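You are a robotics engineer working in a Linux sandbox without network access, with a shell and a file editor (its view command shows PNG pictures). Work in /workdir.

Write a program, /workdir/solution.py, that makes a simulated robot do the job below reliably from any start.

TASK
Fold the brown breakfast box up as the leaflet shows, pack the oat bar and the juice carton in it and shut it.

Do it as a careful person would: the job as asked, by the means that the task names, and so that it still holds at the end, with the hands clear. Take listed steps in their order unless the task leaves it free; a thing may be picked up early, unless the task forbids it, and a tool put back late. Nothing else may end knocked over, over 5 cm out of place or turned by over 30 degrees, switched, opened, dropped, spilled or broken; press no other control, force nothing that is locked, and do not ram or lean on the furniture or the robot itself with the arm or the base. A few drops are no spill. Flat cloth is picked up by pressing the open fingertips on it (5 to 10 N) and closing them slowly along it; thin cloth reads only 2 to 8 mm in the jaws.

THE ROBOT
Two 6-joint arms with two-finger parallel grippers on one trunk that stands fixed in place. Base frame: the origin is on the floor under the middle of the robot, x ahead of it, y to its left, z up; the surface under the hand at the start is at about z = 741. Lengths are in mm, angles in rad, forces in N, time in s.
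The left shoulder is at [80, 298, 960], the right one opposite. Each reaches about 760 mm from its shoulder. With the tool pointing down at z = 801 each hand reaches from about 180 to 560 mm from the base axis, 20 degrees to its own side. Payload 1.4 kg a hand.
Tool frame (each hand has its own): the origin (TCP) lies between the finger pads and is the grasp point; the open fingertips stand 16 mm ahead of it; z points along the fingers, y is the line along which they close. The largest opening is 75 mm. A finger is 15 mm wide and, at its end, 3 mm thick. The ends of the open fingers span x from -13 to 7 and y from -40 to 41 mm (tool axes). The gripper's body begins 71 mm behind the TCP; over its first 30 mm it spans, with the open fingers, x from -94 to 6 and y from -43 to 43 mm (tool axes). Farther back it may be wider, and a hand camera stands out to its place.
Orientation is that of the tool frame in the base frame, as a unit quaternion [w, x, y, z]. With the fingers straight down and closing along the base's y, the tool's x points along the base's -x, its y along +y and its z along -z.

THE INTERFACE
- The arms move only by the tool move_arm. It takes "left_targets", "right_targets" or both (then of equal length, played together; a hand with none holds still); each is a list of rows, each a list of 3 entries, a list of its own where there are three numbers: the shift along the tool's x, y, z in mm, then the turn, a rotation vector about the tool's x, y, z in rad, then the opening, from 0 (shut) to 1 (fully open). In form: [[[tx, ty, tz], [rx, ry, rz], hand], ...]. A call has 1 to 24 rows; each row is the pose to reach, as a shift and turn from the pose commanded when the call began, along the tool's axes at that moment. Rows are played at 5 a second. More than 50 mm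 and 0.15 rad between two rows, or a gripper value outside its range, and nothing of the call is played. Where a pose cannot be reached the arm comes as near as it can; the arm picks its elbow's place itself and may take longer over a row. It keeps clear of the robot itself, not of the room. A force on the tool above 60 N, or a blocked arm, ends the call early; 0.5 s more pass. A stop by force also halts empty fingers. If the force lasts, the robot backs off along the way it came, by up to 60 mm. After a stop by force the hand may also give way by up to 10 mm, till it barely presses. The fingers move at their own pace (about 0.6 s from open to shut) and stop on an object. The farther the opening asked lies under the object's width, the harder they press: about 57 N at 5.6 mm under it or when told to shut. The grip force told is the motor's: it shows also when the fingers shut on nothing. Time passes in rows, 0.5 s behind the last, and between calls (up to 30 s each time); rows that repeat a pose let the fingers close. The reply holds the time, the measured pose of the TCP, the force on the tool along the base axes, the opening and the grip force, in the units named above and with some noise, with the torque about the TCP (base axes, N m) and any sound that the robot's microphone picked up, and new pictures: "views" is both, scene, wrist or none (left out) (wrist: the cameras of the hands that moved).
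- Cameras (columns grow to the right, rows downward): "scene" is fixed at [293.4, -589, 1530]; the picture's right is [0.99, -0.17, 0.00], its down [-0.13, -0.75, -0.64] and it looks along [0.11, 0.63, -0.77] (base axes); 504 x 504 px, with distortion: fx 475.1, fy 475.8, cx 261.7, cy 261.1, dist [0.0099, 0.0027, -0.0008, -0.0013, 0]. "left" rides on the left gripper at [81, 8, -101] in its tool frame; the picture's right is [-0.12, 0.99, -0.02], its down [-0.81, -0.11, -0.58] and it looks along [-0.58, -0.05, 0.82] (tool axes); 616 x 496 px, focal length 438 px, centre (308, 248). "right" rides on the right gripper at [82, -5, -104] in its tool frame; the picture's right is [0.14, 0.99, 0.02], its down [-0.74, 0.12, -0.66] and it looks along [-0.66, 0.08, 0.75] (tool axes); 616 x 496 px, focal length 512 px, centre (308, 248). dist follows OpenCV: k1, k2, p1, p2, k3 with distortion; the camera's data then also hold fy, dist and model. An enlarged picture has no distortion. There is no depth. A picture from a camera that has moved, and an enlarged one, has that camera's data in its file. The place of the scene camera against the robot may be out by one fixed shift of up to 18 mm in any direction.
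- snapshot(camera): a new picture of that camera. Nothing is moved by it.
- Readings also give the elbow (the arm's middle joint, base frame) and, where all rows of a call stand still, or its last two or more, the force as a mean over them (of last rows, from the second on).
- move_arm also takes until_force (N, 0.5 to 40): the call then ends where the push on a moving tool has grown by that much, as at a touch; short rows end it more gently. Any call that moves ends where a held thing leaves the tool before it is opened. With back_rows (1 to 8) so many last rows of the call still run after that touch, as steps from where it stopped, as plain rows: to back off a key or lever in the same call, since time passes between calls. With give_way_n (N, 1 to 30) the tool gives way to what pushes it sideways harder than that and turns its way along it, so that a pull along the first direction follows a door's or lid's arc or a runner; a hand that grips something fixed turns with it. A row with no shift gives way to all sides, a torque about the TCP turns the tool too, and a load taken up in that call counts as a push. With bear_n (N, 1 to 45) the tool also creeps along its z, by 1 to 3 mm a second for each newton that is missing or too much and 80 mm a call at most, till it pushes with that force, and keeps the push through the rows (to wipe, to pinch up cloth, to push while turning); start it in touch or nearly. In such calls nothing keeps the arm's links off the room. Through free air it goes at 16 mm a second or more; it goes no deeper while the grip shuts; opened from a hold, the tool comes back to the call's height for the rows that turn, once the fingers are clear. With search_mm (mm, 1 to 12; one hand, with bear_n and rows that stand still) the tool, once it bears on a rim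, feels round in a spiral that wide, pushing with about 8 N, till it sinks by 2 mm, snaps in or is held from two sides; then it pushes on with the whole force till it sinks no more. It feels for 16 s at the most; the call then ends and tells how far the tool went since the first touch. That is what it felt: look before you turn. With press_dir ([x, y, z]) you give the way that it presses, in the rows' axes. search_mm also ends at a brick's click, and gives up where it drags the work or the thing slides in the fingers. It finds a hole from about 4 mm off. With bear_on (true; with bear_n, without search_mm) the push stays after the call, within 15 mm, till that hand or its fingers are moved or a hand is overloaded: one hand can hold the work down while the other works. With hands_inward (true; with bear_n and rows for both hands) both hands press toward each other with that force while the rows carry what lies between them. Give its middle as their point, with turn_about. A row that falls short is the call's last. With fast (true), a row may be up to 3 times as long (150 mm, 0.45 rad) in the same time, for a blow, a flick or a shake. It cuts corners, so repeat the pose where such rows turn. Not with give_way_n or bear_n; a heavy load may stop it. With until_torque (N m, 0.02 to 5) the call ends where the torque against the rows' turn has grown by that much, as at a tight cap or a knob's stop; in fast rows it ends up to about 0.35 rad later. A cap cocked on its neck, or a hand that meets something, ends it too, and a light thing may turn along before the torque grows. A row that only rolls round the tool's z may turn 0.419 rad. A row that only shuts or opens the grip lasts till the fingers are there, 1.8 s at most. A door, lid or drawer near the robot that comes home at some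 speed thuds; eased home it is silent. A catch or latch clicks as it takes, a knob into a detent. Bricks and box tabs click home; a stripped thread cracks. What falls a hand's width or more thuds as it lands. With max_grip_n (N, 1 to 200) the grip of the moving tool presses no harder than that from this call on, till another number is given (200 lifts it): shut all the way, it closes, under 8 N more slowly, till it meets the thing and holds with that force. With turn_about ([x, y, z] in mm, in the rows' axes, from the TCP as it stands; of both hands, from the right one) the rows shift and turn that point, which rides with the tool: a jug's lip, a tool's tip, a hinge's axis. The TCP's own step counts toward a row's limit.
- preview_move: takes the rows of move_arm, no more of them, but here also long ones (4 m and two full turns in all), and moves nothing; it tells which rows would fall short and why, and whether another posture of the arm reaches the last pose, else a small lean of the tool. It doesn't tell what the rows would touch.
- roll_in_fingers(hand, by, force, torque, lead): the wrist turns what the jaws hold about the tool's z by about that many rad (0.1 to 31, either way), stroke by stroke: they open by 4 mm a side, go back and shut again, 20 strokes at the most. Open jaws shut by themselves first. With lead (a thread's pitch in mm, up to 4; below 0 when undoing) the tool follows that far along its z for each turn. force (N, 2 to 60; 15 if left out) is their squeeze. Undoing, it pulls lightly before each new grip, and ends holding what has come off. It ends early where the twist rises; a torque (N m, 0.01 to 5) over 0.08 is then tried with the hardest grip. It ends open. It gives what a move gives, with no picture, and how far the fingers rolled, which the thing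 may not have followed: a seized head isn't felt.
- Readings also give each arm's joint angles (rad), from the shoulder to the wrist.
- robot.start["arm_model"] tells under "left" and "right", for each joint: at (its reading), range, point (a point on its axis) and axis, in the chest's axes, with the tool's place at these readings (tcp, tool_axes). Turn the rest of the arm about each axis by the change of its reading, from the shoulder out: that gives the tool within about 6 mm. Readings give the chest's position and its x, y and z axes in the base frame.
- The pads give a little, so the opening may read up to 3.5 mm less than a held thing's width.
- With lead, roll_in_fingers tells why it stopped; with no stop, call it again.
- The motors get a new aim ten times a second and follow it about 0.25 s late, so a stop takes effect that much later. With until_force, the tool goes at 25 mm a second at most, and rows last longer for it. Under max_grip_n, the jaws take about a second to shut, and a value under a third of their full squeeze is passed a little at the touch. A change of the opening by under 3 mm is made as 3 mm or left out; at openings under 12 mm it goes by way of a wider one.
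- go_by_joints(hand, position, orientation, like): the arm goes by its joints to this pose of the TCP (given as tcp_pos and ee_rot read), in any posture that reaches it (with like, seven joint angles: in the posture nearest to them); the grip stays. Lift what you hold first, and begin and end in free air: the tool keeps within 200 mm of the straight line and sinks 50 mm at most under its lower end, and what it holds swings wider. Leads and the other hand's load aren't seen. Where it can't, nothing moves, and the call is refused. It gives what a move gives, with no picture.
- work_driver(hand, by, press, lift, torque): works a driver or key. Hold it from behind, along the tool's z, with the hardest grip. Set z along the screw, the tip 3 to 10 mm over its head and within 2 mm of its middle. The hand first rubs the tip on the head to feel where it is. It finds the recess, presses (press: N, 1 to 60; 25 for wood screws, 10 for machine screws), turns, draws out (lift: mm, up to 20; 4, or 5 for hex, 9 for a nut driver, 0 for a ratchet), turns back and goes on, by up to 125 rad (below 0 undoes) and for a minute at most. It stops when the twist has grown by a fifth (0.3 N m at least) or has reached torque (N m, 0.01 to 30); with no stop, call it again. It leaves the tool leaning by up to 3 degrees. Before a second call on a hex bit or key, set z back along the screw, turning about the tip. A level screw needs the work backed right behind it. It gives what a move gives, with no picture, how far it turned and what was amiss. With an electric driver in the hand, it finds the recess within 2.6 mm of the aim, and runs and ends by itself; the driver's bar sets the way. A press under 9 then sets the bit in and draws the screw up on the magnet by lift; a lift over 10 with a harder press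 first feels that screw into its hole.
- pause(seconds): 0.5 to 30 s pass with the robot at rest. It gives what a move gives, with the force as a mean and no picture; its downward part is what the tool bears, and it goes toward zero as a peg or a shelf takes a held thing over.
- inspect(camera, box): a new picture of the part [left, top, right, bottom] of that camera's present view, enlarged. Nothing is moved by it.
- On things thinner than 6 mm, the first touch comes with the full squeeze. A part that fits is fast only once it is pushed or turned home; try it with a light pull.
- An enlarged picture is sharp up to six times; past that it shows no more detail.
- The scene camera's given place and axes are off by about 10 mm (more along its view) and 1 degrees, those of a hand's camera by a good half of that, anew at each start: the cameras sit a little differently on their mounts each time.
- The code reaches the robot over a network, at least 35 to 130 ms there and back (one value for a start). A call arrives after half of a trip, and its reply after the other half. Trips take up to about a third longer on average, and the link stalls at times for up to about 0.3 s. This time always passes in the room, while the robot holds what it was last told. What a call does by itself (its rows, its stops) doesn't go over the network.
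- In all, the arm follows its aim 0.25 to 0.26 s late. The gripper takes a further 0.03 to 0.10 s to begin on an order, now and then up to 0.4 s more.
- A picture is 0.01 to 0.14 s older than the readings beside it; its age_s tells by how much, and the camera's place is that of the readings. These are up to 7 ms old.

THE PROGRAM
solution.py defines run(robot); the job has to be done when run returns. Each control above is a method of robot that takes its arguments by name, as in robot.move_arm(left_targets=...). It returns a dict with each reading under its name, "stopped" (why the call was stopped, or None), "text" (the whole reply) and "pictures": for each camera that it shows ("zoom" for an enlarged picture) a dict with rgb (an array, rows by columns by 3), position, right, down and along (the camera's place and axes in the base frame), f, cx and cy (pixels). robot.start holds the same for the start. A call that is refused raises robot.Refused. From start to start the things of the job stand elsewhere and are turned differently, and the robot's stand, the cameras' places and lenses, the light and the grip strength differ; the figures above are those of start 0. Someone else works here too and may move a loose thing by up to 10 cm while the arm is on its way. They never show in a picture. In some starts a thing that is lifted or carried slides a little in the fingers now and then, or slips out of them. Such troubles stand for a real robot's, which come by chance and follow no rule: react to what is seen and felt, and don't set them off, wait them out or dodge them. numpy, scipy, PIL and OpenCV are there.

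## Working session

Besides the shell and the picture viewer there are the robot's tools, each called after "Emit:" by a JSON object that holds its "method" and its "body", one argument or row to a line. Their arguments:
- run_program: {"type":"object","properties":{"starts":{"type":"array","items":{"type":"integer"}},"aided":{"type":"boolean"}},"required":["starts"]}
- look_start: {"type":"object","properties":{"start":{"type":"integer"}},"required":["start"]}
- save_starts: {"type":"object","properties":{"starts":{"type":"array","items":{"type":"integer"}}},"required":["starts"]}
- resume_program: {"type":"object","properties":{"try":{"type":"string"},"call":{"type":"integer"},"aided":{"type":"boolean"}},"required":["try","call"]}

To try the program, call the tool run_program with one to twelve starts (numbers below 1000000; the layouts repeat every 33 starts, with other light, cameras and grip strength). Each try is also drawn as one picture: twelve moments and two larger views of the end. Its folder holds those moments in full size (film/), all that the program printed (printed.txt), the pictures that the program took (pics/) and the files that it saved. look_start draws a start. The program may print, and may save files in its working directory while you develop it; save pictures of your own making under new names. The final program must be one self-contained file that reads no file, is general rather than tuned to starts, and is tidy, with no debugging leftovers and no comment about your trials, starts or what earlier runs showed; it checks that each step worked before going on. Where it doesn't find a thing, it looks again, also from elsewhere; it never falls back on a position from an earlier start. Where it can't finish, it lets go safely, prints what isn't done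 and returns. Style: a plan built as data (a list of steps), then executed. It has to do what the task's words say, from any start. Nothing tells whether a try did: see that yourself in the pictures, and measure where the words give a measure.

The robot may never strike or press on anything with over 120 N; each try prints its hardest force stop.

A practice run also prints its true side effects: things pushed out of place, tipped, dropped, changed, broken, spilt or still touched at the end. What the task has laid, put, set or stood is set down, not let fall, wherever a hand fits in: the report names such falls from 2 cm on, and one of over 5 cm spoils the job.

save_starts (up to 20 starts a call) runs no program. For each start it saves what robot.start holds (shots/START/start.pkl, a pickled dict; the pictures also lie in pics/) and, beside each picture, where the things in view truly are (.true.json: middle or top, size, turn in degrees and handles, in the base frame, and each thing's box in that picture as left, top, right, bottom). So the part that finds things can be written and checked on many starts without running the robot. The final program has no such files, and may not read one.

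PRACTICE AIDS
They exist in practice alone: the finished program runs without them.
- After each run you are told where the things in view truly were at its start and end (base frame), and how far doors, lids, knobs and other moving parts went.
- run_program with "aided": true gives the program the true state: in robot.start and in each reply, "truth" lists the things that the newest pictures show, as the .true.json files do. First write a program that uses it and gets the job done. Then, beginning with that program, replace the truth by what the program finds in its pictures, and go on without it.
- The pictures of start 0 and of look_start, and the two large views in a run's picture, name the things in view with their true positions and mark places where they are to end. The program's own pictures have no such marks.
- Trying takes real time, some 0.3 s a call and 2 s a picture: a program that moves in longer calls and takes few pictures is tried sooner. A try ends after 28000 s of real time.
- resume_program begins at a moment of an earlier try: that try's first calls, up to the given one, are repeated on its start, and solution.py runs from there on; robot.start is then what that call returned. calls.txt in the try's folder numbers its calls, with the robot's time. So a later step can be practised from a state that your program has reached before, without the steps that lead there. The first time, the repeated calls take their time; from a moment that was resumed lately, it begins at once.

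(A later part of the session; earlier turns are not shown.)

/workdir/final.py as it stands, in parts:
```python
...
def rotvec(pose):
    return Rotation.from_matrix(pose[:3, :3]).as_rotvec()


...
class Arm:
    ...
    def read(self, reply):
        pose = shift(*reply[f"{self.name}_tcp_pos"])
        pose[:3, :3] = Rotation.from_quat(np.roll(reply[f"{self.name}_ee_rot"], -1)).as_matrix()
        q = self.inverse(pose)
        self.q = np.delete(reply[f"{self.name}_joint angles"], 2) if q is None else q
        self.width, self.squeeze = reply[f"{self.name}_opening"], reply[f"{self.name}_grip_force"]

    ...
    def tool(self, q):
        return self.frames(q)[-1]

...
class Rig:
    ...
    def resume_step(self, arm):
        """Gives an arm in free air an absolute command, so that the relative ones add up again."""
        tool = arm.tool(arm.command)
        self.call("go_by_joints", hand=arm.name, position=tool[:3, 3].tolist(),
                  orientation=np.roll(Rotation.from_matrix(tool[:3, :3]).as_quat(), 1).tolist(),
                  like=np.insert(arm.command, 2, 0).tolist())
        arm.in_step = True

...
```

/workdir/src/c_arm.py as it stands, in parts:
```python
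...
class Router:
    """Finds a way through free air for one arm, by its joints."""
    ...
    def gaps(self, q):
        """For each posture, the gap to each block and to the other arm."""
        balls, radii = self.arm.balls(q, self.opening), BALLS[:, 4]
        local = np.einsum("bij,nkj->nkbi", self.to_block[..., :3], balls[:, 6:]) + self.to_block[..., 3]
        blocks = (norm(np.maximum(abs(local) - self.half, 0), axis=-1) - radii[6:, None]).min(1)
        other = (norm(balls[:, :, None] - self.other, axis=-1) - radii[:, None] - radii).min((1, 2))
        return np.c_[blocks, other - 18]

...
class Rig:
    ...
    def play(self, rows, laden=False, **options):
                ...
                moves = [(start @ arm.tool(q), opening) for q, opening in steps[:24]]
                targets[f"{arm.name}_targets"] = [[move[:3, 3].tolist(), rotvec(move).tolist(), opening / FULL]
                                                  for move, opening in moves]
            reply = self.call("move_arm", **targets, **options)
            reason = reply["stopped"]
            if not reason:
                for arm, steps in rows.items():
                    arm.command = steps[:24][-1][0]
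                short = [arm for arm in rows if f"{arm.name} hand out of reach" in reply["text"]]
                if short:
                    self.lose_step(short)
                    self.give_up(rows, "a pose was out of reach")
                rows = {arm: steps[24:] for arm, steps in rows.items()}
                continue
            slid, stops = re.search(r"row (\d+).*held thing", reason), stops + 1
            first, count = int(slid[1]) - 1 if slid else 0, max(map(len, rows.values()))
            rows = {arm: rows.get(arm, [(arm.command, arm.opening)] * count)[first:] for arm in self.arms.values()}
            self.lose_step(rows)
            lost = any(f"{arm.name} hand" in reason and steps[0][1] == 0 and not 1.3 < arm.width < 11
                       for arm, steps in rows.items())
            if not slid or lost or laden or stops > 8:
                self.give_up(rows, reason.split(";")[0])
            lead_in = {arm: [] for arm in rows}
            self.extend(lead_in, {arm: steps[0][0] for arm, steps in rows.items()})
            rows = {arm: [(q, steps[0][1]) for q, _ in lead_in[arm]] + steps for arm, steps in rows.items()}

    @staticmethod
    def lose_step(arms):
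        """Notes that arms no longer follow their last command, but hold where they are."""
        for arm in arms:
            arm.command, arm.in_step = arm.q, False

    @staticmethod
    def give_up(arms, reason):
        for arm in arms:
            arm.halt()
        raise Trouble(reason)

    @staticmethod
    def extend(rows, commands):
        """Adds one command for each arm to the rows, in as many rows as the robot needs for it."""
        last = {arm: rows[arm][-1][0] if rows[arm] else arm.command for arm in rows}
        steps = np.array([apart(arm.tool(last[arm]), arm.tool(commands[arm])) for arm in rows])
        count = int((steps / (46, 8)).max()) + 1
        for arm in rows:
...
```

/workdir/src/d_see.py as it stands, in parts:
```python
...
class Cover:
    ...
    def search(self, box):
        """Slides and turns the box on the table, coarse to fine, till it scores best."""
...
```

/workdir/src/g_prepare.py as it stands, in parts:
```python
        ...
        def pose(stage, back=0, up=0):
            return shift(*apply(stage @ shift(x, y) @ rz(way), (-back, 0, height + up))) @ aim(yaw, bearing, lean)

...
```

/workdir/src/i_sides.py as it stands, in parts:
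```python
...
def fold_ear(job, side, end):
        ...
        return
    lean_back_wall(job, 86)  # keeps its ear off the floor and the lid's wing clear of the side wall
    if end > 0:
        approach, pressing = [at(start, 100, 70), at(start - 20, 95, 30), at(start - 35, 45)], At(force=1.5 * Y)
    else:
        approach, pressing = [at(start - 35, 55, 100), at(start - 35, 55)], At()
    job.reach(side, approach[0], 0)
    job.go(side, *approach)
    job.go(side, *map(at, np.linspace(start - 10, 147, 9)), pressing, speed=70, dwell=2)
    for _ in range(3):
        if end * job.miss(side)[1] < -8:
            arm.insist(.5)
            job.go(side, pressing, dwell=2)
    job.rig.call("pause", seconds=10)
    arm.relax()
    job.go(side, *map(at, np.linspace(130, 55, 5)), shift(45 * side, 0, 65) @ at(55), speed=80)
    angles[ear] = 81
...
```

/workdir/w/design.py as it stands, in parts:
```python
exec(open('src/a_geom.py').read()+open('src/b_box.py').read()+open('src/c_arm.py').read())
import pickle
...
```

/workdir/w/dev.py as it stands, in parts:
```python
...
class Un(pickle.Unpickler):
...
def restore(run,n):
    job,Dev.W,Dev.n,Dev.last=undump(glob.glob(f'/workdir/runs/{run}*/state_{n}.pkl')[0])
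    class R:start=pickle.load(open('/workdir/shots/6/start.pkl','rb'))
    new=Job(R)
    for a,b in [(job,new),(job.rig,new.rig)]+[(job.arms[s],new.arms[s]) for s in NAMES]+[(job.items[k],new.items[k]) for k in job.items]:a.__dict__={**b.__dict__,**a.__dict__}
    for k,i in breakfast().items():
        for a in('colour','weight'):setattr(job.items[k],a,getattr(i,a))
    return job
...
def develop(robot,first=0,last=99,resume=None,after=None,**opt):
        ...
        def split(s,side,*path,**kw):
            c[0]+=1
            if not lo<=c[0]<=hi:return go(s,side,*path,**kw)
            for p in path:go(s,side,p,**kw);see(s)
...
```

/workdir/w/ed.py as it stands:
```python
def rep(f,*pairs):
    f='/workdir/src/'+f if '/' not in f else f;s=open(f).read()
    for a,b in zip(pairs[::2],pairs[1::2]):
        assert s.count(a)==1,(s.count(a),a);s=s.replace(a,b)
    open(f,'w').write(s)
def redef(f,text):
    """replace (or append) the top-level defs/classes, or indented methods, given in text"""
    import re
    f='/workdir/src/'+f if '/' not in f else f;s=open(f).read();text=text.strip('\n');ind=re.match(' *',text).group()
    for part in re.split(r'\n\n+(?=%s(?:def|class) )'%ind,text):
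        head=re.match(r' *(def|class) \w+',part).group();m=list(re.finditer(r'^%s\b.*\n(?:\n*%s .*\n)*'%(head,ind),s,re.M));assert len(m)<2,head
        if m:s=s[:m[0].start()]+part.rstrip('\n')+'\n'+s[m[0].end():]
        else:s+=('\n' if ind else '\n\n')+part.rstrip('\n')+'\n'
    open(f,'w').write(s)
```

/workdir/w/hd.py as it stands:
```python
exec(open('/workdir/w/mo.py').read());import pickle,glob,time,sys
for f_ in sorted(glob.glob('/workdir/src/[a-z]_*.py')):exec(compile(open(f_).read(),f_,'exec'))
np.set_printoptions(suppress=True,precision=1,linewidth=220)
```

```bash
cd /workdir && cat $(ls -d runs/* | tail -1)/log.txt | cut -c1-220
```

```text
== 247: 10 fold the right back ear in
248 l [-91  68  57] e[0.6 3.9 1.2] f[-0.9 -0.2 -3.9] w2.3 rot[ 2.2  0.4 -0. ]
     q[0.1 1.1 1.3 0.6 0.6 1.9] lack[ -2.   7.  -6.  31. -12.   2.] lead[-10.  51.  -7.  38.  51. -14.] m[-1.  1. -1.  1. -1. -1.]

251 r [148  82  20] e[-6.5 -0.6  6. ] f[ 2.3 -0.7  1.6] w0.0 rot[ 0.7 -0.3  0.7]
     q[0.  1.3 0.9 0.7 0.6 0.5] lack[-14.  24. -22.  11.  -4.  -1.] lead[-5.  2. -5. -6. 15. 11.] m[ 1.  -0.4  1.  -1.   1.   1. ]

252 r [73 42 23] e[ -3.2 -17.8 -12.9] f[1.2 2.6 2.1] w0.0 rot[-3.8 -0.4  1.2]
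     q[ 0.3  0.8  2.  -0.3  1.4  1.3] lack[-10.  -7.  -9. -51.  15.   3.] lead[ -5. -46. -37. -57.  43.  19.] m[ 1. -1. -1.  1.  1.  1.]

   o 253 ERR [  2.8 -11.2  -1.4] -2.3 t2 fw=96(91) rbe=22(118)
   o 254 ERR [  2.8 -11.2  -1.4] -2.3 t2 fw=96(91) rbe=22(118)
     bw=86.3 fw=91.0 lid=-0.2 rbe=117.6 rfe=-35.4 rw=0.0 box at [-3.3 11.1  1.4] 2.3
256 r [73 42 23] e[ -2.1 -15.7 -12.5] f[2.2 2.  4.7] w0.0 rot[-3.5 -0.8  0.8]
     q[ 0.3  0.8  2.  -0.3  1.5  1.3] lack[-11.  -7.  -6. -50.   3.   1.] lead[-11. -50. -39. -81.  39.  19.] m[ 1. -1. -1.  1.  1.  1.]

257 r [73 42 23] e[ -1.5 -15.  -12.1] f[2.6 2.2 5.9] w0.0 rot[-3.3 -0.8  0.7]
     q[ 0.3  0.8  2.  -0.3  1.5  1.3] lack[ -9.  -6.  -7. -46.   4.   2.] lead[ -14.  -53.  -43. -102.   41.   20.] m[ 1. -1. -1.  1.  1.  1.]

258 r [73 42 23] e[ -1.2 -13.9 -11.7] f[3.3 1.9 7.7] w0.0 rot[-3.1 -0.8  0.6]
     q[ 0.3  0.8  2.  -0.3  1.5  1.3] lack[ -9.  -7.  -6. -44.   1.   2.] lead[ -19.  -56.  -46. -123.   40.   21.] m[ 1. -1. -1.  1.  1.  1.]

260 r [177  37  89] e[1.3 4.2 0.5] f[-0.3 -0.7 -0.4] w0.0 rot[ 0.9  0.  -0.1]
     q[-0.1  1.   1.2  0.9  0.7  0.4] lack[ 2. -4.  9. 11.  3. -1.] lead[ -7. -45. -13.  27. -17. -13.] m[-1. -1. -1.  1. -1. -1.]

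   # 264 0.87/709 moved [-4.9 10.   3. ] 2.0 ERR [ 0.2 -0.3  0.6] 0.0 t2 fw=91(90) bw=85(85) rbe=51(51)
RETRY 264 the ear does not stay folded ['fold_ear:50']
TROUBLE 264 could not fold the right back ear in ['carry_out:47']
```

View /workdir/w/m.png

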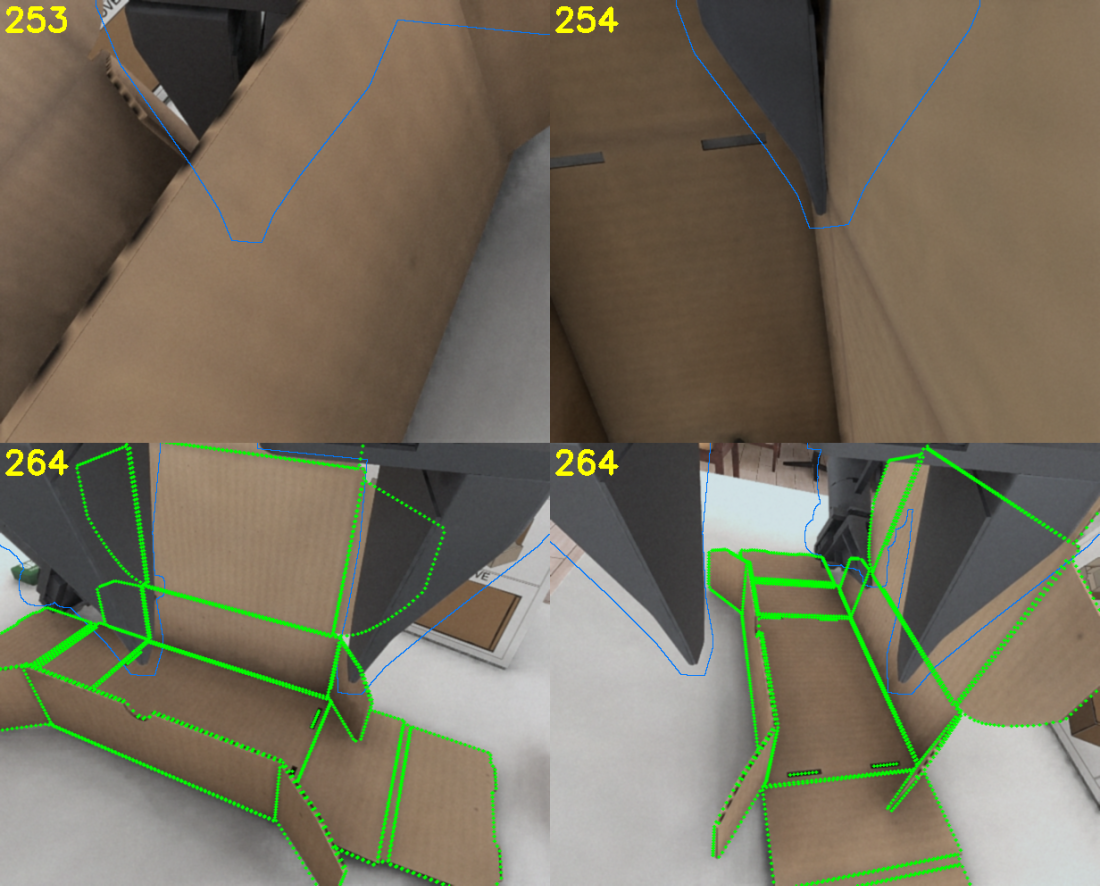

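```bash
cd /workdir && python - <<'E'
exec(open('w/ed.py').read())
rep('src/i_sides.py',"pressing, speed=70, dwell=2)","pressing, speed=14, dwell=2)  # a fast wrist trails")
E
cat > solution.py <<'E'
exec(open('/workdir/w/dev.py').read())
TRIES=1
def run(robot):develop(robot,first=10,last=12,resume=('163_start76',247))
E
grep -h -B6 -A3 RETRY runs/163_start80/log.txt | cut -c1-200; grep -h -B5 "RETRY.*reach" runs/163_start100/log.txt | cut -c1-200
```

```text
367 l [-327  296    8] e[-1.2 -3.5 -4.8] f[-0.2 -0.4  1.9] w42.9
368 l [-327  296    8] e[-1.3 -3.5 -4.8] f[-0.1 -0.5  1.9] w40.0
369 l [-327  296    8] e[-3.5 -2.7 -4.2] f[ 0.3 -0.6  1.8] w46.0
370 l [-327  296    8] e[-2.9 -3.6 -4.5] f[ 0.1 -0.7  2.4] w41.8
371 l [-327  296    8] e[-2.7 -3.9 -4.5] f[ 0.1 -0.5  2.1] w39.2 g1.3
   !! 372 ["left hand out of reach, approached as far as the arm can: row 1 (row 1: the arm can't take that pose from this posture; short by 0.0 mm and 0.052 ra
RETRY 372 a pose was out of reach ['pack:55', 'take:109', 'clasp:128']
373 r [104  -8  35] e[ 0.4 -0.2  0. ] f[-0.1  0.2 -1.3] w8.8
374 l [-331  293    5] e[-4.1  0.3 -2.7] f[-1.5 -4.6  9.5] w59.0
375 l [558 333 801] e[-10.6   0.3 -13.2] f[-7.5 -0.4 16.9] w59.2
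608 r [ 421 -168  774] e[2.5 1.  1.6] f[-0.3 -0.2  0.6] w0.0 | l [430 199 774] e[ 4.1 -0.   0.3] f[-0.3 -0.1 -0.6] w0.0
   # 612 0.98/440 moved [ 12.4 -40.4   0. ] 0.9 ERR [-0.1  1.1  0. ] 0.0
616 r [ 324 -204  777] e[-0.4  3.4 -0.8] f[ 0.1 -0.6  1.4] w0.0 | l [332 226 777] e[ 1.5 -6.  -0.9] f[0.2 1.1 1.6] w0.0
   # 620 0.99/446 moved [  6.4 -21.7   0. ] 0.5 ERR [-0.3  1.5  0. ] -0.0
   !! 621 ['left hand out of reach, approached as far as the arm can: row 13 (row 13: the arm would meet the other arm; short by 5.0 mm and 0.035 rad)']
RETRY 621 a pose was out of reach ['raise_back_wall:77', 'take_back_ear:40', 'approach:46']
```

Emit:
{"method": "resume_program", "body": {
  "try": "163_start76",
  "call": 247,
  "aided": true
}}

```text
start 76: the program ran to its end; ended at 645 s after 26 calls; force stops 0; side effects: togo back is still touched; togo left dust is still touched; togo left back ear is still touched; picture: runs/167_start76/film.png
truly, at the start (base frame, mm): brown breakfast box middle [376.0, -82.0, 734.0], turned -31.0 degrees; oat bar middle [482.0, 293.0, 741.0], turned -29.0 degrees; brown breakfast box inside top [378.0, -78.0, 736.0], turned -31.0 degrees; juice carton middle [363.0, -406.0, 747.0], turned -59.0 degrees; brown breakfast box left back ear middle [311.0, 73.0, 734.0], turned to 0.0 degrees (shut 90.0, open 0.0); brown breakfast box left outer wall middle [253.0, -9.0, 734.0], turned to -0.0 degrees (shut 90.0, open 0.0); brown breakfast box left wall top middle [221.0, 11.0, 734.0], turned to -0.0 degrees (shut 90.0, open 0.0); brown breakfast box back wall middle [428.0, 5.0, 734.0], turned to -0.0 degrees (shut 90.0, open 0.0); brown breakfast box left lid wing middle [373.0, 154.0, 734.0], turned to 0.0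 degrees (shut 90.0, open 0.0); brown breakfast box left inner wall middle [189.0, 30.0, 734.0], turned to -0.0 degrees (shut 90.0, open 0.0); brown breakfast box lid middle [479.0, 91.0, 734.0], turned to 0.0 degrees (shut 90.0, open 0.0); brown breakfast box left front ear middle [209.0, -98.0, 734.0], turned to -0.0 degrees (shut 90.0, open 0.0); brown breakfast box front wall middle [325.0, -168.0, 734.0], turned to 0.0 degrees (shut 90.0, open 0.0); brown breakfast box tuck flap middle [528.0, 173.0, 734.0], turned to -0.0 degrees (shut 90.0, open 0.0); brown breakfast box right back ear middle [543.0, -65.0, 734.0], turned to 0.0 degrees (shut 90.0, open 0.0); brown breakfast box right lid wing middle [585.0, 29.0, 734.0], turned to 0.0 degrees (shut 90.0, open 0.0)
truly, at the end (base frame, mm): brown breakfast box middle [468.0, -5.0, 737.0], turned -85.0 degrees; oat bar middle [581.0, 343.0, 741.0], turned 5.0 degrees; brown breakfast box inside top [472.0, -4.0, 738.0], turned -85.0 degrees; juice carton middle [571.0, -326.0, 747.0], turned -92.0 degrees; brown breakfast box left back ear middle [524.0, 137.0, 767.0], turned to 0.0 degrees (shut 90.0, open 0.0); brown breakfast box left lid wing middle [532.0, 128.0, 868.0], turned to 0.2 degrees (shut 90.0, open 0.0); brown breakfast box left outer wall middle [455.0, 138.0, 734.0], turned to 1.5 degrees (shut 90.0, open 0.0); brown breakfast box back wall middle [537.0, 3.0, 771.0], turned to 86.2 degrees (shut 90.0, open 0.0); brown breakfast box left wall top middle [452.0, 176.0, 734.0], turned to 1.1 degrees (shut 90.0, open 0.0); brown breakfast box lid middle [543.0, 6.0, 871.0], turned to -0.2 degrees (shut 90.0, open 0.0); brown breakfast box right lid wing middle [554.0, -117.0, 875.0], turned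 to 0.0 degrees (shut 90.0, open 0.0); brown breakfast box left inner wall middle [448.0, 213.0, 736.0], turned to 1.1 degrees (shut 90.0, open 0.0); brown breakfast box right front ear middle [440.0, -115.0, 774.0], turned to 84.3 degrees (shut 90.0, open 0.0); brown breakfast box left front ear middle [372.0, 117.0, 766.0], turned to -35.5 degrees (shut 90.0, open 0.0); brown breakfast box front wall middle [401.0, -10.0, 771.0], turned to 88.0 degrees (shut 90.0, open 0.0); brown breakfast box right back ear middle [517.0, -108.0, 775.0], turned to 83.3 degrees (shut 90.0, open 0.0)
truly, parts that move: brown breakfast box left back ear turns from 90 (shut) to 0 (open) degrees: 0 at the start, -0.7 to 0.1 on the way, 0 at the end; brown breakfast box left outer wall turns from 90 (shut) to 0 (open) degrees: -0 at the start, -0 to 1.7 on the way, 1.5 at the end; brown breakfast box left wall top turns from 90 (shut) to 0 (open) degrees: -0 at the start, -0 to 1.1 on the way, 1.1 at the end; brown breakfast box back wall turns from 90 (shut) to 0 (open) degrees: -0 at the start, -0 to 94.9 on the way, 86.2 at the end; brown breakfast box left lid wing turns from 90 (shut) to 0 (open) degrees: 0 at the start, 0 to 0.2 on the way, 0.2 at the end; brown breakfast box left inner wall turns from 90 (shut) to 0 (open) degrees: -0 at the start, -0 to 1.2 on the way, 1.1 at the end; brown breakfast box lid turns from 90 (shut) to 0 (open) degrees: 0 at the start, -0.2 to 0 on the way, -0.2 at the end; brown breakfast box left front ear turns from 90 (shut) to 0 (open) degrees: -0 at the start, -35.5 to -0 on the way, -35.5 at the end
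done 189s
```

```bash
cd /workdir && cat $(ls -d runs/* | tail -1)/log.txt | cut -c1-220; cat src/j_pack.py
```

```text
== 247: 10 fold the right back ear in
248 l [-91  68  57] e[0.6 3.9 1.2] f[-0.9 -0.2 -3.9] w2.3
251 r [148  82  20] e[-6.5 -0.6  6. ] f[ 2.3 -0.7  1.6] w0.0
254 r [73 42 23] e[ 1.8 -0.3  1.1] f[0.2 0.7 1.4] w0.0
256 r [177  37  89] e[0.2 3.8 1.6] f[ 0.1 -0.7 -0.3] w0.0
   # 260 0.87/707 moved [-1.   2.5  1.8] 0.3 ERR [-0.6 -0.8  0.4] 0.0 t2 bw=86(86) rbe=86(83)
== 260: 11 fold the right front ear in
261 l [-89  66  56] e[-1.6  3.9  1.1] f[-0.  -0.1 -4.3] w2.3
264 r [ 119 -118   27] e[  3.2 -10.6  -4.3] f[-0.6  1.2 -0.3] w0.0
267 r [ 73 -39  19] e[1.2 4.7 0.7] f[ 0.2 -0.9  0.4] w0.0
269 r [177 -33  83] e[-0.   3.5  2.3] f[ 0.7 -1.3  0.3] w0.0
   # 273 0.87/682 moved [-0.9  0.2  0.4] -0.3 ERR [-0.2 -0.3  0.8] -0.3 t1 fw=89(88) rfe=88(84)
== 273: end
done 189s


# ----------------------------------------------------------------------------------- packing

def look_inside(job, side, item):
    """Finds the box anew. Gives the place in it where a thing shows, if it does."""
    def own_points(view):
        """The points of the thing's colour that are not part of another thing's print."""
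        own = item.seen_in(job.box, view)[:, :2]
        others = np.vstack([other.seen_in(job.box, view)[:, :2] for other in job.items.values() if other is not item])
        return own[(norm(own[:, None] - others, axis=-1) > 12).all(1)]

    steep, views = job.views_of(side, (-40 * side, 0, 20), [(0, 0, 0, 240)]), job.views_of(side, (0, 0, 20))
    job.refit(views)
    points = max(map(own_points, steep + views), key=len)
    return shift(*(points.min(0) + points.max(0)) / 2, THICK) if len(points) > 24 else None


def carry(job, side, item, low, high):
    """Takes a gripped thing along two legs of a way in the box frame. Where the arm is stopped, it brings it back."""
    arm, way = job.arms[side], low + high
    try:
        for leg in (low, high):
            job.go(side, *[At(pose, force=item.weight * Z) for pose in leg], speed=70, laden=True)
            if not holds(job, side, item):
                raise Trouble(f"the {item.name} has slipped")
    except Trouble:
        if holds(job, side, item):
            arm.halt()
            nearest = np.argmin([apart(arm.goal, job.box.pose @ pose)[0] for pose in way])
            job.go(side, *way[nearest::-1], speed=50)
        raise
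    finally:
        item.pose = job.stand_at(*arm.goal[:2, 3], heading(arm.goal))


def pack(job, name, y, roll):
    """Lays a thing lengthwise in the box, at its own hand's end, while the other hand holds the box.

    The thing goes in rolled toward the front by `roll`, which keeps the hand off the open lid.
    """
    def at(x, y, z, roll=0):
        return shift(side * x, y, z + item.size[1] / 2 * abs(sin(roll))) @ rx(roll) @ rz(90 - 90 * side - flip) @ grip

    item = job.items[name]
    side = side_of(job, item)
    arm = job.arms[side]
    hold_side_wall(job, -side, 450, 90 * side, -90 - 25 * side)
    if apart(item.pose, job.box.pose)[0] < 220 and (place := look_inside(job, side, item)) is not None:
        item.pose = job.box.pose @ place
        return
    put_aside(job, name)
    flip = 180 * (cos(heading(item.pose) - job.bearing(side, item.pose[:3, 3])) < 0)
    grip, x = grip_pose(item, flip, 20), min(86 - item.size[0] / 2, 36)
    if not take(job, item, grip):
        raise Trouble(f"the {name} was not taken")

    start = inv(job.box.pose) @ arm.goal
    carry(job, side, item, [start, shift(z=18) @ start, at(270, 50, 20), at(250, -15, 30)],
          [at(190, -15, 90, roll), *[at(x, 0, 90, roll)] * 2, at(x, 0, 70, roll), at(x, y, 20, roll)])
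    job.rig.settle(arm)
    job.go(side, at(x, y, THICK, roll), speed=30)
    job.go(side, At(opening=arm.width + 9), dwell=3)
    job.go(side, shift(z=20) @ arm.goal @ shift(z=-70), frame=BASE, speed=60, max_grip_n=200)
    if look_inside(job, side, item) is None:
        raise Trouble(f"the {name} does not show in the box")


def push_back(job, name):
    """Pushes a packed thing to the back wall, to make room before it."""
    def at(y, z):
        return shift(x, y, z) @ rx(np.interp(y, (-20, 25), (0, 12))) @ mirrored(side, aim(0, 0, 20))

    item, side = job.items[name], job.free_sides()[0]
    x, before = np.clip((inv(job.box.pose) @ item.pose)[:2, 3] - (0, 42), (-45, -52), (45, -20))
    job.reach(side, at(before, 90), 0)
    job.go(side, at(before, 10), speed=80)
    job.rig.settle(job.arms[side])
    job.go(side, At(at(60 - item.size[1], 10), force=.7 * Y), speed=50, dwell=3)
    job.go(side, at(-5, 12), at(-20, 90), speed=80)
    place = look_inside(job, side, item)
    if place is None or place[1, 3] < 25:
        raise Trouble(f"the {name} is not at the back wall")
```

```bash
cd /workdir && RUN=163_start80 w/lg '== .*: 17 ' '== .*: 18 ' | cut -c1-260 | head -50; grep -n "out of reach" runs/163_start80/*.txt | cut -c1-500 | head; python - <<'E'
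exec(open('/workdir/w/dev.py').read())
job=restore('163_start80',372);a=job.arms[-1];print(a.q,a.command,a.wanted)
E
```

```text
163_start80
== 345: 17 pack the oat bar
347 r [105 -5 35] e[-2.1 -2. -3.1] f[0.3 -0.4 0.9] w21.8
350 r [105 -5 35] e[1. 2.2 0.9] f[-0.3 -0.9 0.9] w8.8
351 r [105 -5 35] e[0.9 2.2 0.6] f[-0.2 -0.7 -1.6] w8.8
 # 355 0.92/541 moved [2.2 4.3 0.4] 0.4 ERR [-0.5 0.3 0.4] 0.2
 i 359 oat bar 0.4 [581.6 332.4] 4 [110.1 37.7 17.9] ERR [-0.1 1.1 0.4] -0 true size [113.0, 39.0, 18.0]
362 l [0 0 8] e[-1.4 0.3 -1.5] f[0.1 -0.1 0.2] w62.0
365 l [-327 296 8] e[-1.2 -3.5 -4.8] f[-0.2 -0.4 1.9] w40.9
366 l [-327 296 8] e[-1.3 -3.5 -4.8] f[-0.1 -0.5 1.9] w47.1
367 l [-327 296 8] e[-1.2 -3.5 -4.8] f[-0.2 -0.4 1.9] w42.9
368 l [-327 296 8] e[-1.3 -3.5 -4.8] f[-0.1 -0.5 1.9] w40.0
369 l [-327 296 8] e[-3.5 -2.7 -4.2] f[0.3 -0.6 1.8] w46.0
370 l [-327 296 8] e[-2.9 -3.6 -4.5] f[0.1 -0.7 2.4] w41.8
371 l [-327 296 8] e[-2.7 -3.9 -4.5] f[0.1 -0.5 2.1] w39.2 g1.3
 !! 372 ["left hand out of reach, approached as far as the arm can: row 1 (row 1: the arm can't take that pose from this posture; short by 0.0 mm and 0.052 ra
RETRY 372 a pose was out of reach ['pack:55', 'take:109', 'clasp:128']
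373 r [104 -8 35] e[0.4 -0.2 0. ] f[-0.1 0.2 -1.3] w8.8
374 l [-331 293 5] e[-4.1 0.3 -2.7] f[-1.5 -4.6 9.5] w59.0
375 l [558 333 801] e[-10.6 0.3 -13.2] f[-7.5 -0.4 16.9] w59.2
378 r [103 -10 34] e[-0. -0.4 -0.3] f[-0.1 -0.4 0.6] w21.8
379 r [103 -10 34] e[-0.9 -0.5 -0.5] f[-0.1 -0.8 1.2] w8.8
380 r [103 -10 34] e[-1.1 -0.4 -0.7] f[0.1 -0. -1.8] w8.8
 # 384 0.87/545 moved [-2.4 -1.5 0. ] 0.2 ERR [0. 0.5 0.4] 0.2
386 r [105 -5 35] e[-1.4 -1.4 -0.4] f[0.1 -0.2 0.5] w21.8
389 r [105 -5 35] e[-0.6 0.4 0.6] f[0.2 0.6 -0.7] w8.6
390 r [105 -5 35] e[-0.8 0.5 0.4] f[0.2 0.8 -3. ] w8.6
 # 394 0.92/526 moved [-0.2 2.1 0.4] 0.7 ERR [-0.6 0.3 0.4] 0.3
 i 398 oat bar 0.4 [581.7 332.9] 4 [110.2 37.7 17.9] ERR [0. 0.6 0.4] -0 true size [113.0, 39.0, 18.0]
401 l [0 0 8] e[0.1 0.5 -0.8] f[0.8 -0.1 -1.7] w62.0
404 l [-324 300 8] e[-2.3 -4.3 -0.5] f[0.3 0.5 -0. ] w43.1
405 l [-324 300 8] e[-2.3 -4.3 -0.5] f[0.3 0.5 -0. ] w49.1
406 l [-324 300 8] e[-2.3 -4.3 -0.5] f[0.3 0.5 -0. ] w45.1
407 l [-324 300 8] e[-2.3 -4.3 -0.5] f[0.3 0.5 -0. ] w42.0
408 l [-324 300 8] e[-2.3 -4.3 -0.5] f[0.3 0.5 -0. ] w48.0
409 l [-324 300 8] e[-2.3 -4.3 -0.5] f[0.3 0.5 -0. ] w44.0
410 l [-324 300 8] e[-2.3 -4.3 -0.5] f[0.3 0.5 -0. ] w40.9
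411 l [-324 300 8] e[-2.3 -4.3 -0.5] f[0.3 0.5 -0. ] w47.1
412 l [-324 300 8] e[-2.3 -4.3 -0.5] f[0.3 0.5 -0. ] w42.9
413 l [-324 300 8] e[-2.3 -4.3 -0.5] f[0.3 0.5 -0. ] w40.0
414 l [-324 300 8] e[-2.3 -4.3 -0.5] f[0.3 0.5 -0. ] w46.0
415 l [-324 300 8] e[-2.3 -4.3 -0.5] f[0.3 0.5 -0. ] w42.0
416 l [-324 300 8] e[-2.3 -4.3 -0.5] f[0.3 0.5 -0. ] w39.2 g1.1
417 l [-324 300 8] e[-2.3 -4.3 -0.5] f[0.3 0.5 -0. ] w45.1
418 l [-324 300 8] e[-2.3 -4.3 -0.5] f[0.3 0.5 -0. ] w41.1
419 l [-324 300 8] e[-2.3 -4.3 -0.5] f[0.3 0.5 -0. ] w38.9 g4.3
421 l [-250 -15 39] e[1.1 -0.1 0.2] f[-0.3 -0. 0.8] w38.9 g4.5
423 l [-31 20 33] e[-2.8 0.7 -2.8] f[0.2 -0.2 0.9] w38.9 g4.5
426 l [-31 20 16] e[-1.7 -2.6 -3.5] f[0.5 0.5 -1.1] w38.9 g3.8
427 l [-31 20 16] e[0.8 -1.7 -3.4] f[0. 0.2 -0.8] w48.0
runs/163_start80/log.txt:184:   !! 372 ["left hand out of reach, approached as far as the arm can: row 1 (row 1: the arm can't take that pose from this posture; short by 0.0 mm and 0.052 ra
runs/163_start80/log.txt:185:RETRY 372 a pose was out of reach ['pack:55', 'take:109', 'clasp:128']
runs/163_start80/printed.txt:1:Could not pack the oat bar (attempt 1): a pose was out of reach.
[-0.1  1.   1.2  0.5  1.6  0. ] [-0.1  1.   1.2  0.5  1.6  0. ] [-0.1  1.   1.2  0.5  1.6  0. ]
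```

```bash
cd /workdir && ls runs/163_start80 | grep -v -E '^(o[0-9]|fit|state|near)' ; grep -E "^ *(36[4-9]|37[0-2])\b" runs/163_start80/calls.txt | cut -c1-300; grep -l "can't take that pose" runs/1[3-6]*/log.txt; grep -h "can't take that pose" runs/1[3-6]*/log.txt | cut -c1-200
```

```text
calls.txt
film
film.png
log.txt
m.png
pics
printed.txt
solution.py
364 861.3 s move_arm
365 863.9 s move_arm
366 864.9 s move_arm
367 865.9 s move_arm
368 866.9 s move_arm
369 867.9 s move_arm
370 868.9 s move_arm
371 869.9 s move_arm
372 871.3 s move_arm
runs/140_start75/log.txt
runs/163_start80/log.txt
   !! 481 ["left hand out of reach, approached as far as the arm can: row 1 (row 1: the arm can't take that pose from this posture; short by 0.0 mm and 0.052 ra
   !! 372 ["left hand out of reach, approached as far as the arm can: row 1 (row 1: the arm can't take that pose from this posture; short by 0.0 mm and 0.052 ra
```

```bash
cd /workdir && grep -B8 -A5 "can't take that pose" runs/140_start75/log.txt | cut -c1-200; python - <<'E'
exec(open('/workdir/w/dev.py').read())
np.set_printoptions(precision=4)
for r,n in(('163_start80',372),('140_start75',481)):
  try:job=restore(r,n);a=job.arms[-1];print(a.q,a.command,a.wanted,a.tool(a.q)[:3,3])
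  except Exception as e:print(e)
E
```

```text
== 460: 17 pack the oat bar
462 r [105  -5  35] e[ 0.  -0.1 -0.9] f[ 0.   0.6 -0.5] w21.7
465 r [105  -5  35] e[-0.1 -0.5 -0.6] f[ 0.   0.4 -0.3] w8.7
466 r [105  -5  35] e[-0.4 -1.1 -0.3] f[ 0.   0.1 -2.2] w8.7
   # 470 0.89/585 moved [-1.1  2.3  0. ] 0.4 ERR [-0.4  0.3  0. ] -0.2
   i 474 oat bar 0.5 [577.3 335.9] -176 [108.2  37.   17.7] ERR [ 0.1 -0.6  0.3] 0 true size [112.0, 39.0, 17.0]
477 l [0 0 8] e[ 1.5  0.5 -1.2] f[-0.1 -0.   0.1] w60.6
480 l [-329  295    9] e[-2.9 -1.8 -2.8] f[ 0.2 -0.1  0.7] w38.4 g6.2
   !! 481 ["left hand out of reach, approached as far as the arm can: row 1 (row 1: the arm can't take that pose from this posture; short by 0.0 mm and 0.052 ra
RETRY 481 a pose was out of reach ['pack:54', 'take:113', 'go:54']
482 r [105 -10  35] e[-0.5 -0.  -0.3] f[ 0.1  0.2 -1.3] w8.7
483 l [-331  294    7] e[-3.9 -2.5 -5.5] f[-2.3 -6.4 15.4] w52.2
484 l [555 335 800] e[-12.3   2.  -12.4] f[-7.8 -0.7 19.8] w52.4
487 r [106  -8  35] e[-0.8  0.5  0.7] f[ 0.1  0.4 -0.6] w21.7
[-0.0644  1.0452  1.1647  0.5413  1.5704  0.0417] [-0.0644  1.0452  1.1647  0.5413  1.5704  0.0417] [-0.0644  1.0452  1.1647  0.5413  1.5704  0.0417] [590.6 332.3 755.5]
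[-0.0615  0.9736  1.2816  0.5101  1.5665 -0.0037] [-0.0615  0.9736  1.2816  0.5101  1.5665 -0.0037] [-0.0615  0.9736  1.2816  0.5101  1.5665 -0.0037] [572.5 331.  760.4]
```

```bash
cd /workdir && cat > solution.py <<'E'
exec(open('/workdir/w/dev.py').read())
def run(robot):
    np.set_printoptions(precision=4)
    job=Job(robot);a=job.arms[-1];R=np.random.default_rng(0)
    q0=np.array([-0.063,1.0,1.22,0.52,1.5708,0.0])
    a.command=q0+(0,-.35,0,.3,0,0);job.rig.resume_step(a)
    start=inv(a.tool(a.command));bad=0;n=0
    for i in range(60):
        Q=q0+R.normal(size=(24,6))*(.01,.04,.05,.03,.01,.02)
        M=[start@a.tool(q) for q in Q]
        r=robot.preview_move(left_targets=[[m[:3,3].tolist(),rotvec(m).tolist(),.5] for m in M])
        if i==0:print(r['text'][:300])
        for k in sorted(set(re.findall(r'row (\d+):',r['text']))):
            bad+=1
            if bad<15:print(Q[int(k)-1],re.search(r'row %s:[^)]*'%k,r['text'])[0][-35:])
    print(bad)
E
```

```text
(no output)
```

Emit:
{"method": "run_program", "body": {
  "starts": [80],
  "aided": true
}}

```text
start 80: the program ran to its end; ended at 7 s after 61 calls; force stops 0; side effects: none; picture: runs/168_start80/film.png
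truly, at the start (base frame, mm): brown breakfast box middle [395.0, -9.0, 735.0], turned -78.0 degrees; oat bar middle [488.0, 352.0, 742.0], turned 100.0 degrees; brown breakfast box inside top [399.0, -8.0, 736.0], turned -78.0 degrees; juice carton middle [348.0, -344.0, 749.0], turned -83.0 degrees; brown breakfast box right front ear middle [325.0, -162.0, 735.0], turned to -0.0 degrees (shut 90.0, open 0.0); brown breakfast box front wall middle [297.0, -30.0, 735.0], turned to 0.0 degrees (shut 90.0, open 0.0); brown breakfast box right outer wall middle [425.0, -149.0, 735.0], turned to 0.0 degrees (shut 90.0, open 0.0); brown breakfast box right wall top middle [433.0, -186.0, 735.0], turned to 0.0 degrees (shut 90.0, open 0.0); brown breakfast box right inner wall middle [440.0, -222.0, 735.0], turned to 0.0 degrees (shut 90.0, open 0.0); brown breakfast box left front ear middle [270.0, 102.0, 735.0], turned to -0.0 degrees (shut 90.0, open 0.0); brown breakfast box right back ear middle [521.0, -120.0, 735.0], turned to 0.0 degrees (shut 90.0, open 0.0); brown breakfast box left outer wall middle [366.0, 131.0, 735.0], turned to 0.0 degrees (shut 90.0, open 0.0); brown breakfast box left wall top middle [358.0, 168.0, 735.0], turned to 0.0 degrees (shut 90.0, open 0.0); brown breakfast box back wall middle [494.0, 12.0, 735.0], turned to -0.0 degrees (shut 90.0, open 0.0); brown breakfast box left inner wall middle [350.0, 204.0, 735.0], turned to 0.0 degrees (shut 90.0, open 0.0); brown breakfast box left back ear middle [465.0, 144.0, 735.0], turned to 0.0 degrees (shut 90.0, open 0.0)
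truly, at the end (base frame, mm): brown breakfast box middle [395.0, -9.0, 735.0], turned -78.0 degrees; oat bar middle [488.0, 352.0, 742.0], turned 100.0 degrees; brown breakfast box inside top [399.0, -8.0, 736.0], turned -78.0 degrees; juice carton middle [348.0, -344.0, 749.0], turned -83.0 degrees; brown breakfast box right front ear middle [325.0, -162.0, 735.0], turned to -0.0 degrees (shut 90.0, open 0.0); brown breakfast box front wall middle [297.0, -30.0, 735.0], turned to 0.0 degrees (shut 90.0, open 0.0); brown breakfast box right outer wall middle [425.0, -149.0, 735.0], turned to 0.0 degrees (shut 90.0, open 0.0); brown breakfast box right wall top middle [433.0, -186.0, 735.0], turned to 0.0 degrees (shut 90.0, open 0.0); brown breakfast box left lid wing middle [567.0, 153.0, 735.0], turned to 0.0 degrees (shut 90.0, open 0.0); brown breakfast box right inner wall middle [440.0, -222.0, 735.0], turned to 0.0 degrees (shut 90.0, open 0.0); brown breakfast box left back ear middle [465.0, 144.0, 735.0], turned to 0.0 degrees (shut 90.0, open 0.0); brown breakfast box right back ear middle [521.0, -120.0, 735.0], turned to 0.0 degrees (shut 90.0, open 0.0); brown breakfast box left inner wall middle [350.0, 204.0, 735.0], turned to 0.0 degrees (shut 90.0, open 0.0); brown breakfast box left wall top middle [358.0, 168.0, 735.0], turned to 0.0 degrees (shut 90.0, open 0.0); brown breakfast box back wall middle [494.0, 12.0, 735.0], turned to -0.0 degrees (shut 90.0, open 0.0); brown breakfast box left front ear middle [270.0, 102.0, 735.0], turned to -0.0 degrees (shut 90.0, open 0.0)
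truly, parts that move: brown breakfast box right front ear turns from 90 (shut) to 0 (open) degrees: -0 at the start, -0 to -0 on the way, -0 at the end; brown breakfast box front wall turns from 90 (shut) to 0 (open) degrees: 0 at the start, 0 to 0 on the way, 0 at the end; brown breakfast box right outer wall turns from 90 (shut) to 0 (open) degrees: 0 at the start, 0 to 0 on the way, 0 at the end; brown breakfast box right wall top turns from 90 (shut) to 0 (open) degrees: 0 at the start, 0 to 0 on the way, 0 at the end; brown breakfast box right inner wall turns from 90 (shut) to 0 (open) degrees: 0 at the start, 0 to 0 on the way, 0 at the end; brown breakfast box left front ear turns from 90 (shut) to 0 (open) degrees: -0 at the start, -0 to -0 on the way, -0 at the end; brown breakfast box right back ear turns from 90 (shut) to 0 (open) degrees: 0 at the start, 0 to 0 on the way, 0 at the end; brown breakfast box left outer wall turns from 90 (shut) to 0 (open) degrees: 0 at the start, 0 to 0 on the way, 0 at the end
every row is in reach
0
```

```bash
cd /workdir && cat > solution.py <<'E'
exec(open('/workdir/w/dev.py').read())
def run(robot):
    np.set_printoptions(precision=4)
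    print(robot.start['left_joint angles'])
    def pv(t,v):
        r=robot.preview_move(left_targets=[[list(t),list(v),.6]]);print(t,v,r['text'][-60:])
    pv((0,0,0),(0,0,0))
    for k in range(3):
        for s in (.02,-.02):
            v=[0,0,0];v[k]=s;pv((0,0,0),v)
    pv((0,0,-3),(0,0,0));pv((3,0,0),(0,0,0))
    for i in range(3):
        r=robot.move_arm(left_targets=[[[0,0,0],[0,0,0],.6]]*2);print(r['left_joint angles'],[l for l in r['text'].split('\n') if 'reach' in l])
E
```

```text
(no output)
```

Emit:
{"method": "resume_program", "body": {
  "try": "163_start80",
  "call": 371,
  "aided": true
}}

```text
start 80: the program ran to its end; ended at 874 s after 12 calls; force stops 0; side effects: togo right side is still touched; togo right inner is still touched; picture: runs/169_start80/film.png
truly, at the start (base frame, mm): brown breakfast box middle [395.0, -9.0, 735.0], turned -78.0 degrees; oat bar middle [488.0, 352.0, 742.0], turned 100.0 degrees; brown breakfast box inside top [399.0, -8.0, 736.0], turned -78.0 degrees; juice carton middle [348.0, -344.0, 749.0], turned -83.0 degrees; brown breakfast box right front ear middle [325.0, -162.0, 735.0], turned to -0.0 degrees (shut 90.0, open 0.0); brown breakfast box front wall middle [297.0, -30.0, 735.0], turned to 0.0 degrees (shut 90.0, open 0.0); brown breakfast box right outer wall middle [425.0, -149.0, 735.0], turned to 0.0 degrees (shut 90.0, open 0.0); brown breakfast box right wall top middle [433.0, -186.0, 735.0], turned to 0.0 degrees (shut 90.0, open 0.0); brown breakfast box right inner wall middle [440.0, -222.0, 735.0], turned to 0.0 degrees (shut 90.0, open 0.0); brown breakfast box left front ear middle [270.0, 102.0, 735.0], turned to -0.0 degrees (shut 90.0, open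 0.0); brown breakfast box right back ear middle [521.0, -120.0, 735.0], turned to 0.0 degrees (shut 90.0, open 0.0); brown breakfast box left outer wall middle [366.0, 131.0, 735.0], turned to 0.0 degrees (shut 90.0, open 0.0); brown breakfast box left wall top middle [358.0, 168.0, 735.0], turned to 0.0 degrees (shut 90.0, open 0.0); brown breakfast box back wall middle [494.0, 12.0, 735.0], turned to -0.0 degrees (shut 90.0, open 0.0); brown breakfast box left inner wall middle [350.0, 204.0, 735.0], turned to 0.0 degrees (shut 90.0, open 0.0); brown breakfast box left back ear middle [465.0, 144.0, 735.0], turned to 0.0 degrees (shut 90.0, open 0.0)
truly, at the end (base frame, mm): brown breakfast box middle [470.0, -92.0, 735.0], turned -65.0 degrees; oat bar middle [596.0, 331.0, 742.0], turned -176.0 degrees; juice carton middle [591.0, -337.0, 749.0], turned -94.0 degrees; brown breakfast box right inner wall middle [513.0, -185.0, 770.0], turned to 96.7 degrees (shut 90.0, open 0.0); brown breakfast box right outer wall middle [516.0, -191.0, 769.0], turned to 90.0 degrees (shut 90.0, open 0.0); brown breakfast box right front ear middle [481.0, -203.0, 768.0], turned to 89.6 degrees (shut 90.0, open 0.0); brown breakfast box right wall top middle [514.0, -187.0, 804.0], turned to 83.7 degrees (shut 90.0, open 0.0); brown breakfast box front wall middle [409.0, -121.0, 769.0], turned to 89.4 degrees (shut 90.0, open 0.0); brown breakfast box right lid wing middle [584.0, -175.0, 870.0], turned to 0.0 degrees (shut 90.0, open 0.0); brown breakfast box back wall middle [531.0, -64.0, 769.0], turned to 89.4 degrees (shut 90.0, open 0.0); brown breakfast box lid middle [532.0, -64.0, 869.0], turned to -0.2 degrees (shut 90.0, open 0.0); brown breakfast box left inner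 wall middle [427.0, 0.0, 770.0], turned to 92.7 degrees (shut 90.0, open 0.0); brown breakfast box left front ear middle [392.0, -13.0, 768.0], turned to 89.6 degrees (shut 90.0, open 0.0); brown breakfast box left wall top middle [426.0, 3.0, 804.0], turned to 86.6 degrees (shut 90.0, open 0.0); brown breakfast box left outer wall middle [424.0, 6.0, 769.0], turned to 89.6 degrees (shut 90.0, open 0.0); brown breakfast box left back ear middle [459.0, 18.0, 768.0], turned to 89.6 degrees (shut 90.0, open 0.0)
truly, parts that move: brown breakfast box right front ear turns from 90 (shut) to 0 (open) degrees: -0 at the start, -31.8 to 140.2 on the way, 89.6 at the end; brown breakfast box front wall turns from 90 (shut) to 0 (open) degrees: 0 at the start, -1 to 149.8 on the way, 89.4 at the end; brown breakfast box right outer wall turns from 90 (shut) to 0 (open) degrees: 0 at the start, -0.3 to 90.4 on the way, 90 at the end; brown breakfast box right wall top turns from 90 (shut) to 0 (open) degrees: 0 at the start, 0 to 94.4 on the way, 83.7 at the end; brown breakfast box right inner wall turns from 90 (shut) to 0 (open) degrees: 0 at the start, 0 to 110.8 on the way, 96.7 at the end; brown breakfast box left front ear turns from 90 (shut) to 0 (open) degrees: -0 at the start, -31.1 to 146.6 on the way, 89.6 at the end; brown breakfast box right back ear turns from 90 (shut) to 0 (open) degrees: 0 at the start, 0 to 140 on the way, 89.6 at the end; brown breakfast box left outer wall turns from 90 (shut) to 0 (open) degrees: 0 at the start, -1.1 to 90.4 on the way, 89.6 at the end
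[-0.063, 1.047, 0.0, 1.166, 0.539, 1.567, 0.044]
(0, 0, 0) (0, 0, 0) every row is in reach
(0, 0, 0) [0.02, 0, 0] every row is in reach
(0, 0, 0) [-0.02, 0, 0] every row is in reach
(0, 0, 0) [0, 0.02, 0] every row is in reach
(0, 0, 0) [0, -0.02, 0] every row is in reach
(0, 0, 0) [0, 0, 0.02] every row is in reach
(0, 0, 0) [0, 0, -0.02] every row is in reach
(0, 0, -3) (0, 0, 0) every row is in reach
(3, 0, 0) (0, 0, 0) every row is in reach
[-0.065, 1.045, 0.0, 1.164, 0.539, 1.571, 0.042] ["left hand out of reach, approached as far as the arm can: row 1 (row 1: the arm can't take that pose from this posture; short by 0.0 mm and 0.052 rad)"]
[-0.065, 1.045, 0.0, 1.164, 0.539, 1.571, 0.042] []
[-0.065, 1.045, 0.0, 1.164, 0.539, 1.571, 0.042] []
```

```bash
cd /workdir && python - <<'E'
exec(open('w/ed.py').read())
rep('src/c_arm.py','''                short = [arm for arm in rows if f"{arm.name} hand out of reach" in reply["text"]]
''','''                short = [arm for arm in rows if self.fell_short(arm, reply["text"])]
''','''    @staticmethod
    def lose_step(arms):''','''    @staticmethod
    def fell_short(arm, text):
        """Whether a reply tells that an arm stayed off a pose by enough to matter."""
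        for line in text.splitlines():
            if f"{arm.name} hand out of reach" in line:
                lacks = re.findall(r"short by ([\\d.]+) mm and ([\\d.]+) rad", line)
                return not lacks or (np.array(lacks, float) > (.3, .06)).any()
        return False

    @staticmethod
    def lose_step(arms):''')
E
grep -n "fell_short" -A8 src/c_arm.py | tail -12; grep -h -B12 -A14 "RETRY.*reach" runs/163_start100/log.txt | cut -c1-200; python - <<'E'
exec(open('/workdir/w/dev.py').read())
job=restore('163_start100',621)
for a in job.arms.values():print(a.q,a.goal[:3,3])
print(job.box.pose[:3,3],Router(job.arms[-1],job.arms[1],[],75).gaps(job.arms[-1].q[None]))
E
```

```text
276-            first, count = int(slid[1]) - 1 if slid else 0, max(map(len, rows.values()))
277-            rows = {arm: rows.get(arm, [(arm.command, arm.opening)] * count)[first:] for arm in self.arms.values()}
--
288:    def fell_short(arm, text):
289-        """Whether a reply tells that an arm stayed off a pose by enough to matter."""
290-        for line in text.splitlines():
291-            if f"{arm.name} hand out of reach" in line:
292-                lacks = re.findall(r"short by ([\d.]+) mm and ([\d.]+) rad", line)
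293-                return not lacks or (np.array(lacks, float) > (.3, .06)).any()
294-        return False
295-
296-    @staticmethod
   # 580 0.98/434 moved [ 15.8 -44.3   0. ] 0.9 ERR [0.1 0.9 0. ] 0.0
584 r [ 324 -204  777] e[-1.5  3.1  0.5] f[ 0.4 -0.8 -0.4] w0.0 | l [332 226 777] e[ 0.7 -5.3 -1.4] f[0.3 1.  0.9] w0.0
   # 588 0.98/461 moved [  8. -24.   0.] 0.6 ERR [-0.5  1.   0. ] 0.0
592 r [ 335 -196  777] e[-1.5  3.7 -1.7] f[ 0.4 -0.8  0.8] w0.0 | l [347 234 777] e[ 1.8 -4.2 -1.7] f[-0.1  0.6  2.1] w0.0
   # 596 0.98/444 moved [ 14.8 -43.1   0. ] 1.0 ERR [-0.5  0.8  0. ] -0.0
600 r [ 409 -174  774] e[2.6 0.5 0.6] f[-0.6 -0.1  1.9] w0.0 | l [416 193 774] e[ 5.3 -1.2  1.4] f[-0.2  0.1 -1.8] w0.0
   # 604 1.00/458 moved [  6.7 -22.5   0. ] 0.3 ERR [-0.1  0.9  0. ] -0.0
608 r [ 421 -168  774] e[2.5 1.  1.6] f[-0.3 -0.2  0.6] w0.0 | l [430 199 774] e[ 4.1 -0.   0.3] f[-0.3 -0.1 -0.6] w0.0
   # 612 0.98/440 moved [ 12.4 -40.4   0. ] 0.9 ERR [-0.1  1.1  0. ] 0.0
616 r [ 324 -204  777] e[-0.4  3.4 -0.8] f[ 0.1 -0.6  1.4] w0.0 | l [332 226 777] e[ 1.5 -6.  -0.9] f[0.2 1.1 1.6] w0.0
   # 620 0.99/446 moved [  6.4 -21.7   0. ] 0.5 ERR [-0.3  1.5  0. ] -0.0
   !! 621 ['left hand out of reach, approached as far as the arm can: row 13 (row 13: the arm would meet the other arm; short by 5.0 mm and 0.035 rad)']
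RETRY 621 a pose was out of reach ['raise_back_wall:77', 'take_back_ear:40', 'approach:46']
622 r [111  19 181] e[ 0.1 -0.4  0.7] f[ 0.   0.  -0.4] w75.1
623 r [ 319 -109  985] e[ 2.3  1.8 -1.4] f[-0.5 -0.4  1.7] w75.1
624 l [-54  17  30] e[ 8.2  5.7 11.1] f[-1.1 -0.6 -1.1] w74.8
625 l [312  73 832] e[  4.  -10.7   9.8] f[-0.6  2.1 -0.6] w74.8
   # 636 0.91/859 moved [ 0.8 -1.4  0.5] 0.0 ERR [0.4 0.1 0.5] 0.0
   # 640 0.88/480 moved [0.5 0.1 0.4] -0.0 ERR [0.9 0.2 0.8] 0.0
   near 642 take_back_ear -1 2 6
643 l [-40  15   3] e[-2.4 -2.3  1.6] f[ 0.5  0.4 -4.6] w74.8
644 l [-40  15   3] e[-2.1 -0.6  2.4] f[ -0.2  -0.2 -19.7] w74.8
646 r [142  96   4] e[-2.  -2.2  1.1] f[-5.2  0.3  1.5] w50.5 g3.3
647 r [152  96  74] e[ 0.1  1.  -0.3] f[ 0.2 -0.2  1. ] w50.0
   # 649 0.97/237 moved [-0.6 -0.9  0. ] 0.1 ERR [ 0.3 -0.6  0.9] 0.1 rbe=19(18)
652 r [116 103  13] e[ 2.8 -5.6  2.2] f[-0.7  0.5 -0.1] w2.2
653 l [-40  15  43] e[6.7 7.7 7.2] f[ 0.2 -0.2 -2.9] w74.8
[0.6 0.4 1.6 1.2 1.5 0.1] [ 321.1 -109.6  923.8]
[ 0.7  0.5  2.   0.4  1.4 -0.4] [313.9  60.8 773.2]
[300.2   3.1 744.4] [[ 95.7 -14.3]]
```

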